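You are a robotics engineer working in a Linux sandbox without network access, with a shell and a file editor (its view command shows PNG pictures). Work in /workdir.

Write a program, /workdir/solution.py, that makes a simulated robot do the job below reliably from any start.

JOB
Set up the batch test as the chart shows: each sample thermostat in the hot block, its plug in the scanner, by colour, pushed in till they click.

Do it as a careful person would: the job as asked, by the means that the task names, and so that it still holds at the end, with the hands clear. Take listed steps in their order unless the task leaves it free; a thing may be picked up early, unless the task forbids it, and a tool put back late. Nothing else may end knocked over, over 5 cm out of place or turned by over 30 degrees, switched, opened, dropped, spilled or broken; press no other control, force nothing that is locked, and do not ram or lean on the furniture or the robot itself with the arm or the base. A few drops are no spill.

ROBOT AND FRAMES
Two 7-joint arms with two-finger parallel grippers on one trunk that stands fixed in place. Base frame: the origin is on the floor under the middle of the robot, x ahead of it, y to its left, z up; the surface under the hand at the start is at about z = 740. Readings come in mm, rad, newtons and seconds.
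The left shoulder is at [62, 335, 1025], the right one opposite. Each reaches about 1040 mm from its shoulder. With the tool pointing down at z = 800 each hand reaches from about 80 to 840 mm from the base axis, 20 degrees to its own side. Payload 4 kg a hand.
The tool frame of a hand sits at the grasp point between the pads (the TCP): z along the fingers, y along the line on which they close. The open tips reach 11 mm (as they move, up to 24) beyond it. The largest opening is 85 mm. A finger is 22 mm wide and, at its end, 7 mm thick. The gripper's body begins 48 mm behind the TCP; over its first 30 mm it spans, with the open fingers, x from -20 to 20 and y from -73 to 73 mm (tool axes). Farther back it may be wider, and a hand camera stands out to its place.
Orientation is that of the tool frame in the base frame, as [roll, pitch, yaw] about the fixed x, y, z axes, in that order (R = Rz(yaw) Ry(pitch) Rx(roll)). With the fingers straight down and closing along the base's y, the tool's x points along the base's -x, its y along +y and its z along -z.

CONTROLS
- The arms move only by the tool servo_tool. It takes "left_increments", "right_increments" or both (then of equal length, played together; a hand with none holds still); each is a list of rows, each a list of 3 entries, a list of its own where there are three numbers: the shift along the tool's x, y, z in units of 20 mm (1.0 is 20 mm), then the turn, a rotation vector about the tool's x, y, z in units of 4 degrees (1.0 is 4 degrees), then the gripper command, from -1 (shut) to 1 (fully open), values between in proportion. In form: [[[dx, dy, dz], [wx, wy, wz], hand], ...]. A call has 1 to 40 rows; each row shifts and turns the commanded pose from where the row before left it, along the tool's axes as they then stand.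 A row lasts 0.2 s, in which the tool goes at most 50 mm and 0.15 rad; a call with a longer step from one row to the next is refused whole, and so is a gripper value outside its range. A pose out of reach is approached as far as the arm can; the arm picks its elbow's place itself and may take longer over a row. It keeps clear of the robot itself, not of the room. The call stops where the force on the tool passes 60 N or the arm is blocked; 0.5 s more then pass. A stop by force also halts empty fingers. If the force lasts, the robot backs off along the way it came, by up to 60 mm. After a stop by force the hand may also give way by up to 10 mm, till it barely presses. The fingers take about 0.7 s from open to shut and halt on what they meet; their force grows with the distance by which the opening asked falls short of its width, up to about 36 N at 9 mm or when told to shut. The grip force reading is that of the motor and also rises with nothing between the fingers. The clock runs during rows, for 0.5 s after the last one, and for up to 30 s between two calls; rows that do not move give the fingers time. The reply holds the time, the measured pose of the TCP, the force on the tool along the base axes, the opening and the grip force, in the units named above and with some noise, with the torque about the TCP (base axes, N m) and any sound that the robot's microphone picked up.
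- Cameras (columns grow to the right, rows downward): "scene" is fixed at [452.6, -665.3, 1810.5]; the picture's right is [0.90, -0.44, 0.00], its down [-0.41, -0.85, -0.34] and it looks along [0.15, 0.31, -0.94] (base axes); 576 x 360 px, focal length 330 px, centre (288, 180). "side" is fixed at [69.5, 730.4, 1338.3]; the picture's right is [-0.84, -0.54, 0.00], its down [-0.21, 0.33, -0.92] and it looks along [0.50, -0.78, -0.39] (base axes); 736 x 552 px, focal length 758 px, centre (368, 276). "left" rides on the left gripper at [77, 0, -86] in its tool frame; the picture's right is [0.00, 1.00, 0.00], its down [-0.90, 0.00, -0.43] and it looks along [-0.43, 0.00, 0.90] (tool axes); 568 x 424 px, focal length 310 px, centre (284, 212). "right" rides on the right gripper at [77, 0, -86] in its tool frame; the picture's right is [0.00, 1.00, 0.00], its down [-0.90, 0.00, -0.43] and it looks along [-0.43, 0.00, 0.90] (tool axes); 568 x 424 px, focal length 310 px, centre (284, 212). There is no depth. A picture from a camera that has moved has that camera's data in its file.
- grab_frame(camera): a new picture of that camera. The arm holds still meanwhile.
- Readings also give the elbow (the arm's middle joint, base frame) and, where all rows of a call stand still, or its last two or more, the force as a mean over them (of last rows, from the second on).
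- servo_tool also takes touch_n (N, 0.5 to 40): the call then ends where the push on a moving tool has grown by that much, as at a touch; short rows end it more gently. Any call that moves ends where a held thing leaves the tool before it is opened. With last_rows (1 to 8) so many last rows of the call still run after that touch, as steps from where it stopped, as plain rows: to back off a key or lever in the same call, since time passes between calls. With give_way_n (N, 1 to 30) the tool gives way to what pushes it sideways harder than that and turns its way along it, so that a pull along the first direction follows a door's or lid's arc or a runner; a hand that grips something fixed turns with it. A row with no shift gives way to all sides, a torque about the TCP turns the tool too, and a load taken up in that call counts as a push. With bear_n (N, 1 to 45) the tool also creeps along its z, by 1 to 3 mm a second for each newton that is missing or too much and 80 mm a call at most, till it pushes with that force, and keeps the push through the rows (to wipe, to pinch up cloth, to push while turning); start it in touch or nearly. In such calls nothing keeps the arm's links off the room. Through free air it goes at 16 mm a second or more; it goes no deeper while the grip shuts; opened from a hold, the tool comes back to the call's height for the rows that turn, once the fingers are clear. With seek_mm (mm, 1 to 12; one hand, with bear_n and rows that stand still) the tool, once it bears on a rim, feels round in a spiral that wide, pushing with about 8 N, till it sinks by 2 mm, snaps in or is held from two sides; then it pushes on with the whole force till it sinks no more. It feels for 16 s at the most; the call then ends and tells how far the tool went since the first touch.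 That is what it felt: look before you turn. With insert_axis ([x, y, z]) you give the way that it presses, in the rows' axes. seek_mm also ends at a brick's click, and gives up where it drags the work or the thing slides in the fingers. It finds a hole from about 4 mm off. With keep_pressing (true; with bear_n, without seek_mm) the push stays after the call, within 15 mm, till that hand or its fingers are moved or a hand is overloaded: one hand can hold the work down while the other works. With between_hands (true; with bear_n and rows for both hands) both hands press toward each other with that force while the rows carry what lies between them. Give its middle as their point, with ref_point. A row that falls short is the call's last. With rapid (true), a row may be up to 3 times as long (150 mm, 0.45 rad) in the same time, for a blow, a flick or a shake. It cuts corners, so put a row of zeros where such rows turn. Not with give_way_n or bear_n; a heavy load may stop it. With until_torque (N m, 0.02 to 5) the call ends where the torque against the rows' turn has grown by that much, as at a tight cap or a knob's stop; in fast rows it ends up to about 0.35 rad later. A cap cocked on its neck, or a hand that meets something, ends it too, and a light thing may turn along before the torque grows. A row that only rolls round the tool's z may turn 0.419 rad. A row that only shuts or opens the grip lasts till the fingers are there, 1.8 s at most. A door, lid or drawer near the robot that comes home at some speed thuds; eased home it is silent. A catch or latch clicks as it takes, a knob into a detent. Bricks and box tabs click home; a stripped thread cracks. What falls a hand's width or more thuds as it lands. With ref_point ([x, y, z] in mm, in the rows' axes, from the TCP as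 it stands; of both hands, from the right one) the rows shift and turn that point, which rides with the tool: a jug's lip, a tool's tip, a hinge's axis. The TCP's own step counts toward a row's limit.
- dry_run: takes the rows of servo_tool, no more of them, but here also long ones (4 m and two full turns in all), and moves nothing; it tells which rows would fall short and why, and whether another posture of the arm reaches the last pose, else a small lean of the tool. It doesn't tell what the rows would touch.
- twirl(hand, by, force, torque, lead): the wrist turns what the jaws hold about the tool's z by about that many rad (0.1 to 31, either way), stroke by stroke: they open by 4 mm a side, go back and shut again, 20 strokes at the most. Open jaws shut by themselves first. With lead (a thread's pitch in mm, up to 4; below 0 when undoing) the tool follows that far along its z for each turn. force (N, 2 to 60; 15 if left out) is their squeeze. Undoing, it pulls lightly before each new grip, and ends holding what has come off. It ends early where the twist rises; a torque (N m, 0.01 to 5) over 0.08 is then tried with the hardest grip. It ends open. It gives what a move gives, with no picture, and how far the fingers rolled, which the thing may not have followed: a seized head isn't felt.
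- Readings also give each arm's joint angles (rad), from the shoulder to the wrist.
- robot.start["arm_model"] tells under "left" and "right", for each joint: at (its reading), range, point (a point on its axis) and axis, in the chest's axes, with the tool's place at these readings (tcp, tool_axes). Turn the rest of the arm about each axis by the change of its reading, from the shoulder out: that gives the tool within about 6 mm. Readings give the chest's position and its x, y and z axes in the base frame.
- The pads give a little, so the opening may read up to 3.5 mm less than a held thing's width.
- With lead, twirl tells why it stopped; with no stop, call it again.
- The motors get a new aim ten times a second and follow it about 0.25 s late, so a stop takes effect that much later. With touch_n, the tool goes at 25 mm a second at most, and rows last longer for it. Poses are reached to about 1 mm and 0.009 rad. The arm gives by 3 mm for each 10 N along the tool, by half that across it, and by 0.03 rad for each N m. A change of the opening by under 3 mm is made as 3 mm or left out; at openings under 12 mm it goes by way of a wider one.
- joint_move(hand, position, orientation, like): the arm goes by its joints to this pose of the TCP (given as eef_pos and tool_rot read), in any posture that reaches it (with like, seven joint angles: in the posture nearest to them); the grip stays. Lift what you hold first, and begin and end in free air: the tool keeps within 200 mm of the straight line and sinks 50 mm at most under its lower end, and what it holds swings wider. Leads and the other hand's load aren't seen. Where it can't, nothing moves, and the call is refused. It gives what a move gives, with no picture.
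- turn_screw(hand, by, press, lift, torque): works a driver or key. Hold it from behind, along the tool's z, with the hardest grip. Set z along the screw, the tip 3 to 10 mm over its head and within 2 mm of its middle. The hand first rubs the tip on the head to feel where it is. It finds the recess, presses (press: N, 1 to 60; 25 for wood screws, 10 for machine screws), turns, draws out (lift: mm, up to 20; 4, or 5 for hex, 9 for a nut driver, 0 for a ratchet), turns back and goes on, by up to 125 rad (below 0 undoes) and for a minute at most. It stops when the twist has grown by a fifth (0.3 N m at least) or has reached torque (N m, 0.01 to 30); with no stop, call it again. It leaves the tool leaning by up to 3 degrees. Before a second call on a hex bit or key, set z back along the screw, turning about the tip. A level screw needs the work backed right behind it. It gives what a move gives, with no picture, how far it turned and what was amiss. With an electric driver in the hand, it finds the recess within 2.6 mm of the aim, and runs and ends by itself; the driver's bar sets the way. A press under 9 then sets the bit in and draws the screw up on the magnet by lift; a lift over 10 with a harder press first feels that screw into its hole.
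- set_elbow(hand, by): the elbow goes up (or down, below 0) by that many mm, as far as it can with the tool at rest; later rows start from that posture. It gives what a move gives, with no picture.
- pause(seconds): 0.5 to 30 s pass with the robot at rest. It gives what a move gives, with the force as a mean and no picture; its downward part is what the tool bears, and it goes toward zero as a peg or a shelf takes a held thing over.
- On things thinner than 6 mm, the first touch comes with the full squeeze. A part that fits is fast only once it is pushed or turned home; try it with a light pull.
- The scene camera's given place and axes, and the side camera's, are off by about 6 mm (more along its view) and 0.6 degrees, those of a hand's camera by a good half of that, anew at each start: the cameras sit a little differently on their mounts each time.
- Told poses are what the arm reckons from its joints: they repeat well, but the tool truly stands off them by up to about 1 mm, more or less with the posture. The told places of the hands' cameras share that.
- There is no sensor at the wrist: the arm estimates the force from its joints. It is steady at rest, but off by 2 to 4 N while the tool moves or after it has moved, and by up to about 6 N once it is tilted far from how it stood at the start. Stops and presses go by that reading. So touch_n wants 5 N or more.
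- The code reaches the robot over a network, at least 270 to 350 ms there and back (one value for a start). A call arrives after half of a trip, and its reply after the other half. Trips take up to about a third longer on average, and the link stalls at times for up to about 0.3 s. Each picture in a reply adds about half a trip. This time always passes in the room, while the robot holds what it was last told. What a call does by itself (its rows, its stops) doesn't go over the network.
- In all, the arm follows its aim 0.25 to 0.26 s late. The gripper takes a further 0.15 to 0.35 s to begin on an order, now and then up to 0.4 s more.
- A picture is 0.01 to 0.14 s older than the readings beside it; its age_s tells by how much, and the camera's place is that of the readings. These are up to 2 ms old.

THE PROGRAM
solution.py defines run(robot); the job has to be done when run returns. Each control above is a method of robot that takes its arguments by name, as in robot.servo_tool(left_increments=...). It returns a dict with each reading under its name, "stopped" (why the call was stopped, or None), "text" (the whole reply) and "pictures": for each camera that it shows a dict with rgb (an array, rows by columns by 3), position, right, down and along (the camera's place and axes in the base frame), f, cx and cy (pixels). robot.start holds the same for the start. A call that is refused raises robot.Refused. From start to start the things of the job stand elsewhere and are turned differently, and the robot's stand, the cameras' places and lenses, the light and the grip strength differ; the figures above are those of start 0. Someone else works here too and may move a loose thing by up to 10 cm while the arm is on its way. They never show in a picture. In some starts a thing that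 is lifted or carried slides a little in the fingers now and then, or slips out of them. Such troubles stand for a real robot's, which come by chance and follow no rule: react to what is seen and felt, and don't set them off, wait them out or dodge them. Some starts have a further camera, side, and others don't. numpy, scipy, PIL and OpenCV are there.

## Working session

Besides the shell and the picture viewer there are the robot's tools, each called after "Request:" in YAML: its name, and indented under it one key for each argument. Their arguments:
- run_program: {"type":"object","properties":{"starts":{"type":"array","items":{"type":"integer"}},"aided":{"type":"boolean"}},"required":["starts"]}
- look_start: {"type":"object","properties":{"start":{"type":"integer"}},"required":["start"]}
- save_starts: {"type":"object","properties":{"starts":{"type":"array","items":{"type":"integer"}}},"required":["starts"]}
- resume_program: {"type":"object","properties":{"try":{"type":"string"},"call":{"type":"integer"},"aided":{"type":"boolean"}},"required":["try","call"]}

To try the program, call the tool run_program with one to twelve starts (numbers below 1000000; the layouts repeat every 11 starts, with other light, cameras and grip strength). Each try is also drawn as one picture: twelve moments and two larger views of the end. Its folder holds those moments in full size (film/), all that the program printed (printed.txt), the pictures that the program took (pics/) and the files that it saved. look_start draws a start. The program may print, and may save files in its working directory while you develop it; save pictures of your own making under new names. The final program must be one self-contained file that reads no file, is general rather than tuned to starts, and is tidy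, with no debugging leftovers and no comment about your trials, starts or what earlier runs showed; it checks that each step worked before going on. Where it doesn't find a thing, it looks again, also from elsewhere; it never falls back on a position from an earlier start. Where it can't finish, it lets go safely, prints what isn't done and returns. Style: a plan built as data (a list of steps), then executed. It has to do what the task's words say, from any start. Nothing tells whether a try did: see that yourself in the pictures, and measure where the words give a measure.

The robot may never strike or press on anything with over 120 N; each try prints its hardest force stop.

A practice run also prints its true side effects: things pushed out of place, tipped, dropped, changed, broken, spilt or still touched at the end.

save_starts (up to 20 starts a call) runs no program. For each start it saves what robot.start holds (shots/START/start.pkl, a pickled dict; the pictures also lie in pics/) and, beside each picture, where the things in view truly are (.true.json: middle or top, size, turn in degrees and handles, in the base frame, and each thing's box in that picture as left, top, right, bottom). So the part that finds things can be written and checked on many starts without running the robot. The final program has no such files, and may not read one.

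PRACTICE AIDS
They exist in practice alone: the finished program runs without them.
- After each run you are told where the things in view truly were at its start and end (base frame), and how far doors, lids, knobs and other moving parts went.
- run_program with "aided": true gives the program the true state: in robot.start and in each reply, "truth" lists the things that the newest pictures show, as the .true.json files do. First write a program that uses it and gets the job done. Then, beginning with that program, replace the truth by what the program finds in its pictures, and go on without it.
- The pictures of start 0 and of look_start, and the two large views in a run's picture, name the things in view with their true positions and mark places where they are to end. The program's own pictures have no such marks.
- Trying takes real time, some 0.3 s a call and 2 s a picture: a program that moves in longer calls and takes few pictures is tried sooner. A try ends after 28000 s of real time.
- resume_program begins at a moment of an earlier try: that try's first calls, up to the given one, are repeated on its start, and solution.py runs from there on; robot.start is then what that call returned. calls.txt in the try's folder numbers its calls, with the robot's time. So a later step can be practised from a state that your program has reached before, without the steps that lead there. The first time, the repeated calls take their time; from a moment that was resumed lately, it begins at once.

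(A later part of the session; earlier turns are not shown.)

```bash
cd /workdir && cat src/p4_bench.py
```

```text
# ----------------------------------------------------------------------------- what is known of the bench

HOVER = 85.0               # height of the last look above a grasp
CARRY_HEIGHTS = (62.0, 130.0)
SHIFT_HEIGHT = 18.0
APPROACH_GAP = 7.0         # between a nose and the panel before it is pushed in
SLACK_SPAN = 320.0         # a cord whose two boots are nearer together than this hangs slack
PATIENCE = 11.0            # the highest cost of a grip that is tried before the end is brought to a better place
PIVOT = 14.0               # an end gripped askew turns about a point this far behind the front of its body
# Ways to a better place (held by the body, pressed from above, pulled by the cord), with how unsure each one is.
DETOURS = {"shift": 0.0, "slide": 1.5, "draw": 2.0}

# The fingers shut at tool, from opening to width; what they then hold has the frame held.
Grip = namedtuple("Grip", "cost tool opening width held")
# That frame is led through poses, after which the lead is expected to lie along chain.
Route = namedtuple("Route", "cost poses chain")
# The action is "take_home", or one of DETOURS.
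Move = namedtuple("Move", "action hand name grip route")
# A cord of this colour meets a lead after a share of its length, and lies on top of it or not.
Crossing = namedtuple("Crossing", "share colour on_top")


def block_distance(points, low, high):
    """Distance of each point from a block that lies along the axes."""
    return np.linalg.norm(np.maximum(np.maximum(np.subtract(low, points), np.subtract(points, high)), 0), axis=-1)


def end_outline(kind):
    """Points on the body, nose and boot of an end."""
    shape = SHAPES[kind]
    body = corners(np.linspace(-shape.length, 0, 6), np.linspace(-0.5, 0.5, 4) * shape.width,
                   np.array([-0.3, 0.5]) * shape.height)
    nose = corners((shape.nose / 2, shape.nose), np.array([-1, 0, 1]) * (8 if kind == "thermostat" else 2), (2,))
    return np.vstack([body, nose, corners((-shape.length - 4, -shape.length - 8), (-2, 2), (2,))])


OUTLINES = {kind: end_outline(kind) for kind in KINDS}


def fingers_at(pose, front, bottom, tilt, width):
    """The tool's pose with the fingers shut to a width about a level frame's x axis.

    Their foremost corners lie at x = front, their lowest ones at z = bottom."""
    rotation = hand_down(yaw_of(pose), tilt)
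    tips = apply(pose, (front - 11 * np.cos(tilt), 0, bottom + 11 * np.sin(tilt)))
    return frame(tips - tip_reach(width) * rotation[:, 2], rotation)


def carried(grip, poses):
    """The tool's poses that bring what it holds to these poses."""
    return [pose @ inverse(grip.held) @ grip.tool for pose in poses]


class Bench:
    """Where the boxes, the ends and the cords were last seen."""

    def __init__(self, hot_block):
        self.panels = both_panels(hot_block)
        self.ends, self.plugged, self.courses = {}, set(), {}
        self.beneath = {name: set() for name in NAMES}         # the cords that an end is known to lie on top of
        self.cells = np.where(np.vectorize(off_boxes)(PLAN_VIEW) == PLAN_VIEW, UNSEEN, BARE)

    def place(self, point, z=0.0, yaw=0.0):
        """A level frame at a point of the plan view."""
        return self.panels["thermostat"] @ level_frame(point.real, point.imag, z, yaw)

    def point(self, pose, ahead=0.0):
        """A frame's origin, or a point on its x axis, in the plan view."""
        return complex(*apply(inverse(self.panels["thermostat"]) @ pose, (ahead, 0, 0))[:2])

    def heading(self, pose):
        return yaw_of(inverse(self.panels["thermostat"]) @ pose)

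    def socket(self, name):
        return socket_frame(self.panels[name[1]], name[1], name[0])

    def pose_of(self, name):
        """Where an end is, or None if that is not known."""
        return self.socket(name) if name in self.plugged else self.ends[name].pose if name in self.ends else None

    def note(self, picture):
        """Take in a picture; returns the loose ends that it shows well, by name."""
        solids = [box_corners(self.panels[kind], kind, 1.0) for kind in KINDS]
        solids += [end_corners(self.socket(name), name[1]) for name in self.plugged]
        scene = Scene(picture, self.panels["thermostat"], solids)
        found = scene.find_ends([name for name in NAMES if name not in self.plugged])
        found = {name: end for name, end in found.items() if self.room(end.pose[None, :3, 3]) > 0}
        for name, end in list(self.ends.items()):
            if scene.shows(end_corners(end.pose, name[1]), picture.focal):
                del self.ends[name]
        plain = {name: end for name, end in found.items() if scene.shows(end_corners(end.pose, name[1]), picture.focal)}
        for name, end in found.items():
            if end.score + 0.25 * (name in plain) > self.ends.get(name, end._replace(score=0)).score:
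                self.ends[name] = end
        for name, end in plain.items():
            self.beneath[name] = {colour for colour in COLOURS if not scene.lies_over(colour, end)}
        seen, cells = scene.cords([*found.values(), *self.ends.values()])
        self.cells[seen] = cells[seen]
        self.cells[(cells == BARE) & (inland(PLAN_VIEW) < 0)] = UNSEEN
        self.courses.clear()
        return plain

    def foresee(self, name, chain):
        """Take a lead to lie along a chain that begins at the named end, until a picture tells better."""
        index = COLOURS.index(name[0])
        self.cells[self.cells == index] = BARE
        self.cells.flat[cell_at(evenly(chain[2:-2], 600))] = index
        for colours in self.beneath.values():
            colours.discard(name[0])
        for one, points in ((name, chain), (partner(name), chain[::-1])):
            pose = self.pose_of(one)
            if one not in self.plugged and (pose is None or abs(self.point(pose) - points[0]) > 10):
                self.ends[one], self.beneath[one] = self.end_along(one, points), set(COLOURS)
        self.courses.clear()

    def end_along(self, name, chain):
        """The end that a chain begins with, as a guess."""
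        return End(name, self.place(chain[0], SHAPES[name[1]].height / 2, np.angle(chain[0] - chain[2])), 0.0)

    def course(self, name):
        """A lead's chain from the named end on."""
        if name not in self.courses:
            first, last = sorted((name, partner(name)), key=lambda one: (one not in self.plugged, one not in self.ends))
            start, goal = self.pose_of(first), self.pose_of(last)
            path = follow_cord(self.cells, name[0], self.point(start, -BOOT - 3),
                               None if goal is None else self.point(goal, -BOOT - 3))
            cord = ndimage.uniform_filter1d(path, 5, mode="nearest")
            if goal is None and inland(cord[-1]) < 10 < inland(cord[0]):         # the rest hangs over the edge
                cord = cord[:np.flatnonzero(inland(cord) > 10)[-1] + 1]
                rest = max(LINK * (LINKS - 5) - length_of(cord), 10)
                cord = np.append(cord, cord[-1] - rest * (1 if cord[-1].real < BENCH_FRONT + 15 else 1j))
            cord = evenly(cord, LINKS - 4)
            front = cord[-1] + BOOT * np.exp(1j * np.angle(cord[-1] - cord[-3])) if goal is None else self.point(goal)
            chain = np.concatenate([evenly([self.point(start), cord[0]], 3)[:2], cord, evenly([cord[-1], front], 3)[1:]])
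            self.courses[first], self.courses[last] = chain, chain[::-1]
        return self.courses[name]

    def crossings(self, name, colours):
        """Where cords of these colours meet a lead.  Of two that cross, the lower one is seen cut in two."""
        line, found = evenly(self.course(name), 140), []
        for colour in set(colours) - {name[0]}:
            gaps = distances(line, self.cords([colour]))
            for k in np.flatnonzero((gaps < 4) & (gaps == ndimage.minimum_filter1d(gaps, 7)) & (inland(line) > 5)):
                row, column = np.unravel_index(cell_at(line[k]), PLAN_VIEW.shape)
                cells = self.cells[row - 8:row + 9, column - 8:column + 9]
                own, other = (cells == COLOURS.index(one) for one in (name[0], colour))
                if other.sum() > 12:
                    found.append(Crossing(k / len(line), colour, len(blobs(own, 4)) > len(blobs(other, 4))))
        return found

    def loose(self, but):
        """The colours of the leads that have a loose end, but for one."""
        return {name[0] for name in self.ends} - {but}

    def cords(self, colours):
        """The points of the plan view that have a cord of one of these colours on them."""
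        return PLAN_VIEW[np.isin(self.cells, [COLOURS.index(colour) for colour in colours])]

    def middles(self, colour):
        """The middles of the loose ends that are not of this colour."""
        return np.array([self.point(end.pose, -8) for name, end in self.ends.items() if name[0] != colour])

    def room(self, points):
        """How far the nearest of these points is from a box, the chart or an end that is plugged in."""
        least = np.inf
        for kind, box in BOXES.items():
            local = apply(inverse(self.panels[kind]), points)
            least = min(least, block_distance(local, (0, -box.half_width, 0), (box.depth, box.half_width, BOX_HEIGHT)).min())
            low = local[(local[:, 2] < BOX_HEIGHT) & (local[:, 0] > -70)]
            for name in self.plugged if len(low) else ():
                if name[1] == kind:
                    y, half = socket_frame(np.eye(4), kind, name[0])[1, 3], SHAPES[kind].width / 2
                    least = min(least, block_distance(low, (-BOOT - 2, y - half, 35), (0, y + half, SOCKET_HEIGHT + 6)).min())
        local = apply(inverse(self.panels["thermostat"]), points)
        local[:, 0] -= 0.45 * np.maximum(local[:, 2] - 100, 0)
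        return min(least, block_distance(local, (125, -375, 0), (500, 95, 380)).min())

    def hand_room(self, tools, opening):
        """The least room of the hand in these poses."""
        return min(self.room(apply(tool, hand_points(round(opening)))) for tool in tools)

    def in_sight(self, tool, points):
        """Whether nothing fixed stands between the camera of a hand and these points."""
        camera = apply(tool, CAMERA_MOUNT)
        return self.room(np.vstack([points + (camera - points) * share for share in np.linspace(0.05, 1, 30)])) > 1.5


# ----------------------------------------------------------------------------- choosing moves

class Planner(Bench):
    """Works out how to take each end, which way to carry it, and what that would do to the others."""

    def things_near(self, point, name, by_cord):
        """Points, with weights, on the cords and loose ends round a point, but for what is to be gripped."""
        parts = [(apply(end.pose, OUTLINES[other[1]]), 2.0) for other, end in self.ends.items()
                 if (other != name or by_cord) and abs(self.point(end.pose) - point) < 90]
        for colour in set(COLOURS) - {name[0] if by_cord else None}:
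            cord = self.cords([colour])
            cord = cord[np.abs(cord - point) < 70]
            heights = np.full(len(cord), 3.2)
            for other in self.plugged:         # a cord sinks to the bench only some way from its socket
                if other[0] == colour:
                    heights = np.maximum(heights, SOCKET_HEIGHT - 0.4 * np.abs(cord - self.point(self.socket(other), -BOOT)))
            parts.append((apply(self.panels["thermostat"], np.column_stack([cord.real, cord.imag, heights])), 0.25))
        return np.vstack([points for points, _ in parts]), np.concatenate([np.full(len(points), weight) for points, weight in parts])

    @staticmethod
    def clutter(things, grip):
        """How much of these things the fingers would meet as they come down and shut."""
        points, weights = things
        x, y, z = apply(inverse(grip.tool), points).T
        depth = tip_reach(grip.opening) - z
        lean = np.maximum(depth, 0) * np.hypot(*grip.tool[:2, 2]) / -grip.tool[2, 2]
        return weights[(x > -12.5) & (x < 12.5 + lean) & (depth > -0.6)
                       & (np.abs(y) > grip.width / 2 - 2) & (np.abs(y) < grip.opening / 2 + 11 + 0.4 * depth)].sum()

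    def ranked(self, grips, things):
        """Those of some grips that keep the hand off the boxes, with the clutter added to their cost, best first."""
        grips = [grip._replace(cost=grip.cost + self.clutter(things, grip)) for grip in grips
                 if self.hand_room([grip.tool], grip.opening) > 4]
        return sorted(grips, key=lambda grip: grip.cost)

    def covering(self, end):
        """The colours of the other cords that may lie over an end's body."""
        found = set()
        for colour in set(COLOURS) - {end.name[0]} - self.beneath[end.name]:
            local = (self.cords([colour]) - self.point(end.pose, -13)) * np.exp(-1j * self.heading(end.pose))
            sides = local.imag[(np.abs(local.real) < 16) & (np.abs(local.imag) < 18)]
            if min(np.sum(sides > 6), np.sum(sides < -6)) > 3:
                found.add(colour)
        return found

    def pinning(self, name):
        """The colours of the loose leads that lie on what would be lifted with an end."""
        share = 1.0 if partner(name) in self.plugged else 0.6
        line, loose = evenly(self.course(name), 140)[:int(140 * share)], self.loose(name[0])
        found = {crossing.colour for crossing in self.crossings(name, loose) if crossing.on_top and crossing.share < share}
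        found |= {other[0] for other, end in self.ends.items()
                  if nearest(self.point(end.pose, -10), line) < 9 and name[0] not in self.covering(end)}
        return (found | self.covering(self.ends[name]) if name in self.ends else found) & loose

    def grips(self, end):
        """Ways to take an end across its body, from behind, so that it can be plugged in."""
        shape, covered, options = SHAPES[end.name[1]], bool(self.covering(end)), []
        for swing, tilt, gap in itertools.product((0, 20, -20, 40, -40), range(15, 50, 5), (7, 4)):
            held = end.pose @ level_frame(-PIVOT, 0, 0, np.radians(swing)) @ frame((PIVOT, 0, 0))
            opening = 2 * (np.abs(apply(inverse(held) @ end.pose, OUTLINES[end.name[1]])[:, 1]).max() + gap)
            for rise in (0.8, 4.0) if tilt <= 25 and not swing else (0.8,):        # the higher grip passes over cords on the bench
                tool = fingers_at(held, -3, rise - shape.height / 2, np.radians(tilt), shape.width)
                cost = abs(tilt - 20) / 5 + (swing != 0) * (3 + swing ** 2 / 160) + (7 - gap) / 2 + (rise > 1) * 1.5
                if swing == 0 or tilt <= 35:
                    options.append(Grip(cost + 12 * covered, tool, opening, shape.width, held))
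        return self.ranked(options, self.things_near(self.point(end.pose), end.name, False))

    def shifting_grips(self, end):
        """Ways to take an end only to move it: across from either side, or from its nose to its back."""
< truncated lines 257-260 >
...2 * gap, shape.width, end.pose))
        length = shape.nose + shape.length
        for side, (tilt, front) in itertools.product((1, -1), ((12, 9), (12, 4), (25, 8), (35, 9), (0, 17))):
            middle = end.pose @ level_frame(shape.nose - length / 2, 0, 0, side * np.pi / 2)
            tool = fingers_at(middle, front, 0.8 - shape.height / 2, np.radians(tilt), length)
            options.append(Grip(tilt / 25 + abs(9 - front) / 10, tool, length + 16, length, end.pose))
        return self.ranked(options, self.things_near(self.point(end.pose), end.name, False))

    def sliding_grips(self, end):
        """Ways to press the shut fingers on top of an end, which needs little room and allows any lean."""
        tips, options = corners((-11, 11), (-7.5, 7.5), (tip_reach(0),)), []
        top = apply(end.pose, (-10, 0, SHAPES[end.name[1]].height / 2 - 2.5))
        for (tilt, aside), yaw, spin in itertools.product(((0, 0), (0, 9), (15, 0), (30, 0), (45, 0)), range(0, 360, 45), (0, 90, -90)):
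            lean = self.place(0j, 0, np.radians(yaw))
            rotation = hand_down(yaw_of(lean), np.radians(tilt)) @ rot(2, np.radians(spin))
            lowest = tips[tips @ rotation[2] < (tips @ rotation[2]).min() + 0.5].mean(0)
            tool = frame(top + aside * lean[:3, 0] - rotation @ lowest, rotation)
            options.append(Grip(tilt / 8 + aside / 12 + abs(spin) / 200 + abs(self.heading(tool)) / 4, tool, 0, 0, end.pose))
        return self.ranked(options, self.things_near(self.point(end.pose), end.name, False))

    def pinches(self, name, chain, link):
        """Ways to pinch a lead's cord at a point of its chain."""
        along, options = np.angle(chain[link - 1] - chain[link + 1]), []
        for swing, flip, tilt in itertools.product((0, 25, -25, 50, -50), (0, 180), (10, 25, 40)):
            held = self.place(chain[link], 0, along + np.radians(swing + flip))
            cost = abs(swing) / 20 + tilt / 25 + abs(self.heading(held)) / 2
            options.append(Grip(cost, fingers_at(held, 17, -1.5, np.radians(tilt), 0), 24 + abs(swing) / 5, 0, held))
        return self.ranked(options, self.things_near(chain[link], name, True))

    def crowding(self, colour, chain):
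        """How ill the end that a chain begins with would lie for being taken, from 0 upward."""
        middle = (chain[0] + chain[1]) / 2
        return (3 * ramp(self.room(self.place(middle, 10)[None, :3, 3]), 85, 15) ** 2 + max(60 - inland(middle), 0) / 20
                + ramp(nearest(middle, self.middles(colour)), 55, 25) + 0.7 * ramp(nearest(middle, chain[6:]), 35, 12)
                + ramp(nearest(middle, self.cords(set(COLOURS) - {colour})), 40, 12))

    def disturbance(self, colour, shapes, heights):
        """How much a part of a lead that is dragged through these shapes would upset the loose things."""
        moving = np.abs(np.diff(shapes, axis=0)) > 3
        grounded = np.arange(shapes.shape[1]) * LINK >= 1.2 * np.reshape(heights, (-1, 1))
        swept = shapes[1:][moving & grounded]
        cost = sum(ramp(nearest(middle, swept), 18, 8) + ramp(nearest(middle, shapes[-1]), 32, 12)
                   for middle in self.middles(colour))
        trail = shapes[1:, -1][moving[:, -1]]
        return (cost + ramp(nearest(trail, self.middles(colour)), 35, 15)
                + 0.7 * ramp(nearest(trail, self.cords(set(COLOURS) - {colour})), 14, 4))

    def route(self, name, poses):
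        """What comes of leading a loose end through these poses, to rest at the last one."""
        colour, start, chain = name[0], self.ends[name].pose, self.course(name)
        way, anchored = between([start] + poses, 15, 0.4), partner(name) in self.plugged
        shapes = drag(chain[2:], [self.point(step, -BOOT) for step in way], anchored)
        cost = self.disturbance(colour, shapes, [step[2, 3] - start[2, 3] for step in way])
        after = np.concatenate([[self.point(poses[-1]), self.point(poses[-1], -BOOT / 2)], shapes[-1]])
        if anchored:
            anchor = apply(self.socket(partner(name)), (-BOOT, 0, 0))
            spans = [np.linalg.norm(apply(step, (-BOOT, 0, 0)) - anchor) for step in way]
            return Route(cost + (max(spans + [SLACK_SPAN]) - max(spans[0], SLACK_SPAN)) / 8, poses, after)
        trailed = abs(after[-1] - chain[-1])
        cost += 0.7 * ramp(nearest(after[-1], after[:-7]), 32, 12)
        return Route(cost + ramp(trailed, 10, 40) * (0.3 + self.crowding(colour, after[::-1])) + trailed / 300, poses, after)

    def reaches(self, hand, grip, poses):
        """Whether a hand can come down for a grip and lead what it holds through these poses."""
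        return in_reach(hand, [shifted(grip.tool, (0, 0, HOVER + 40)), grip.tool] + carried(grip, poses))

    # ------------------------------------------------------------------ taking an end home

    def ways_home(self, name, pose):
        """Ways of an end from the bench, along a lane in front of the boxes, into its socket, as (cost, poses)."""
        start, yaw, socket = self.point(pose), self.heading(pose), self.socket(name)
        goal, middle = self.point(socket), -BOX_SPACING / 2
        outward = 20 * np.sign(start.imag - middle) * (abs(start.imag - middle) > 270)
        lanes = (-120, -75, -170) if abs(start.imag - goal.imag) > 150 else (-70, -110)
        for lane, height in itertools.product(lanes, CARRY_HEIGHTS):
            poses = [self.place(start, CARRY_HEIGHTS[0], yaw)]
            if start.real > -60 or abs(start.imag - goal.imag) > 150:
                aside = complex(lane, start.imag + (outward if start.real > -40 else 0.35 * (goal - start).imag))
                poses += [self.place((3 * start + aside) / 4, height, yaw), self.place(aside, height, yaw)]
            poses += [self.place(goal + lane, height), self.place(goal - 50, CARRY_HEIGHTS[0]), socket]
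            doubles_back = start.real > 0          # low over its own cord, it would throw a loop in it
            yield 0.05 * lanes.index(lane) + 0.2 * (doubles_back != (height > CARRY_HEIGHTS[0])), poses

    def routes_home(self, name):
        """The routes home of a loose end, the one that does least harm first."""
        routes = [(cost, self.route(name, poses)) for cost, poses in self.ways_home(name, self.ends[name].pose)]
        return sorted((route._replace(cost=route.cost + cost) for cost, route in routes), key=lambda route: route.cost)

    def move_home(self, name, hands):
        """The best way to carry a loose end to its socket, or None."""
        beyond = self.socket(name) @ frame((12, 0, 0))
        options = itertools.product(self.grips(self.ends[name]), self.routes_home(name), hands)
        for grip, route, hand in sorted(options, key=lambda o: o[0].cost + 6 * o[1].cost + 2 * hands.index(o[2])):
            if self.reaches(hand, grip, route.poses + [beyond]):
                return Move("take_home", hand, name, grip, route)
        return None

    def within_grasp(self, end, hands):
        """Whether a hand could take an end square from where it lies, and bring it home."""
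        for hand, tilt, (_, poses) in itertools.product(hands, (15, 25, 35), self.ways_home(end.name, end.pose)):
            grip = Grip(0, fingers_at(end.pose, -3, -4, np.radians(tilt), 18), 32, 18, end.pose)
            if self.hand_room([grip.tool], grip.opening) > 12 and self.reaches(hand, grip, poses):
                return True
        return False

    # ------------------------------------------------------------------ bringing an end to a better place

    def best_feasible(self, action, name, hands, options):
        """The best of these (route, grips) that a hand can do; one that leaves the end out of grasp counts as poor."""
        def rated(route):
            if self.within_grasp(self.end_along(name, route.chain), hands):
                return route
            return route._replace(cost=route.cost + 6 + abs(route.chain[0] - complex(-120, -BOX_SPACING / 2)) / 50)

        options = [(rated(route), grips) for route, grips in sorted(options, key=lambda option: option[0].cost)[:120]]
        for route, grips in sorted(options, key=lambda option: option[0].cost):
            for grip, hand in itertools.product(grips, hands):
                if (self.reaches(hand, grip, route.poses)
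                        and self.hand_room(between(carried(grip, route.poses), 30, 0.3), grip.opening) > 4):
                    return Move(action, hand, name, grip, route)
        return None

    def move_by_body(self, action, name, hands):
        """The best way to shift or slide an end to where a hand can take it properly, or None."""
        end, chain, lifted = self.ends[name], self.course(name), action == "shift"
        grips = self.shifting_grips(end) if lifted else self.sliding_grips(end)
        grips = [grip for grip in grips if grip.cost < 12 and any(self.reaches(hand, grip, []) for hand in hands)][:12]
        if not grips or self.covering(end):
            return None
        start, z, routes = self.point(end.pose, -PIVOT), SHAPES[name[1]].height / 2 + 2.5 * lifted, []
        for distance, direction, turn in itertools.product((30, 55, 80, 110), range(0, 360, 30), (0, 35, -35) if lifted else (0,)):
            goal = start + distance * np.exp(1j * np.radians(direction))
            down = self.place(goal, z, self.heading(end.pose) + np.radians(turn)) @ frame((PIVOT, 0, 0))
            if inland(goal) > 30 and self.room(end_corners(down, name[1])) > 20:
                route = self.route(name, [shifted(pose, (0, 0, SHIFT_HEIGHT * lifted)) for pose in (end.pose, down)] + [down])
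                after = route.chain
                slack = max(abs(chain[2] - chain[8]) - abs(after[2] - chain[8]), 0)          # it would lie in a loop
                kink = abs(np.angle((after[0] - after[2]) / (after[2] - after[6])))
                cost = distance / 100 + slack / 40 + kink / 2 + 1.5 * self.crowding(name[0], after)
                if not lifted:
                    cost += 3 * ramp(nearest(evenly([start, goal], 9)[1:], self.cords(set(COLOURS) - {name[0]})), 16, 6)
                routes.append(route._replace(cost=route.cost + cost))
        return self.best_feasible(action, name, hands, [(route, grips) for route in routes])

    def pulls(self, name, grip, link):
        """Routes for a pinched link of a lead's chain that let the named end trail to a free place."""
        colour, chain, anchored = name[0], self.course(name), partner(name) in self.plugged
        across = {crossing.colour for crossing in self.crossings(name, COLOURS) if crossing.on_top}
        tether = length_of(chain[link:-2]) - 15 if anchored else np.inf
        for x, y in itertools.product((-70, -105, -140, -175), range(-200, 201, 50)):
            goal = complex(x, chain[link].imag + y)
            way = evenly([chain[link], goal], int(abs(goal - chain[link]) / 15) + 2)[1:]
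            ahead, behind = drag(chain[link::-1], way, False), drag(chain[link:], way, anchored)
            after = np.concatenate([ahead[-1, ::-1], behind[-1, 1:]])
            if abs(after[0] - chain[0]) > 35 and abs(goal - chain[-3]) < tether and inland(goal) > 50 and goal.imag < 440:
                cost = len(way) / 25 + link / 20 + abs(np.angle(after[0] - after[2])) / 4 + 1.5 * self.crowding(colour, after)
                cost += self.disturbance(colour, ahead, 0) + self.disturbance(colour, behind, 0)
                cost += ramp(abs(after[-1] - chain[-1]), 10, 40) * self.crowding(colour, after[::-1])
                cost += sum((6 if other in across else 0.5) * ramp(nearest(way, self.cords([other])), 25, 12)
                            for other in set(COLOURS) - {colour})
                turn = wrap(2 * (np.angle(after[link - 3] - goal) - self.heading(grip.held))) / 2      # along the trailing cord
                yaw = self.heading(grip.held) + np.clip(turn, -0.8, 0.8)
                poses = [shifted(grip.held, (0, 0, SHIFT_HEIGHT)), self.place(goal, SHIFT_HEIGHT, yaw), self.place(way[-2:][0], 3, yaw)]
                yield Route(cost, poses, after)

    def move_by_cord(self, name, hands):
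        """The best way to draw an end by its cord to where a hand can take it, or None."""
        chain, cord, options = self.course(name), self.cords([name[0]]), []
        for link in range(4, LINKS - 8):
            strays = cord[distances(cord, evenly(chain[link - 4:link + 5], 60)) > 7]          # a loop would catch a finger
            if inland(chain[link]) > 15 and nearest(chain[link], cord) < 3 and np.sum(np.abs(strays - chain[link]) < 32) < 6:
                grips = (grip for grip in self.pinches(name, chain, link) if any(self.reaches(hand, grip, []) for hand in hands))
                for grip in itertools.islice(grips, 1):
                    options += [(route, [grip]) for route in self.pulls(name, grip, link) if grip.cost < 8]
        return self.best_feasible("draw", name, hands, options)

    # ------------------------------------------------------------------ what to do next

    def next_move(self, name, hands, tried):
        """The move for an end, given the actions tried on it so far: home if it lies well, else to a better place."""
        if name not in self.ends:
            return None if self.pose_of(partner(name)) is None else self.move_by_cord(name, hands)
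        home = self.move_home(name, hands)
        patience = PATIENCE + 5 * (sum(map(tried.count, DETOURS)) - tried.count("take_home"))
        if home is not None and home.grip.cost <= patience:
            return home
        detours = [self.move_by_body("shift", name, hands), self.move_by_body("slide", name, hands), self.move_by_cord(name, hands)]
        return min(filter(None, detours), default=home,
                   key=lambda move: DETOURS[move.action] + 1.5 * tried.count(move.action) + move.route.cost + move.grip.cost / 3)

    def untimeliness(self, colour):
        """How ill it suits to take up a lead while the other loose ones lie where they do."""
        names = [name for name in self.ends if name[0] == colour]
        if not names:
            return 20.0
        chain, pins = self.course(names[0]), set().union(*map(self.pinning, names))
        sockets = np.array([self.point(self.socket((colour, kind))) for kind in KINDS])
        overhung = sum(ramp(nearest(middle, np.subtract.outer(sockets, (20, 45, 70))), 75, 25) for middle in self.middles(colour))
        in_front = np.mean((chain.real < 0) & (np.abs(chain.imag + BOX_SPACING / 2) < BOX_SPACING))
        return 3 * len(pins) + overhung - 8 * in_front + min(self.routes_home(name)[0].cost for name in names)

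    def awkwardness(self, name, hands):
        """How ill it suits to begin a lead with this end."""
        if name not in self.ends:
            return -1.0            # it has to be hauled in while the other end is still free
        home = self.move_home(name, hands)
        return self.routes_home(name)[0].cost + (1.5 if home is None else min(home.grip.cost, 20) / 20)
```

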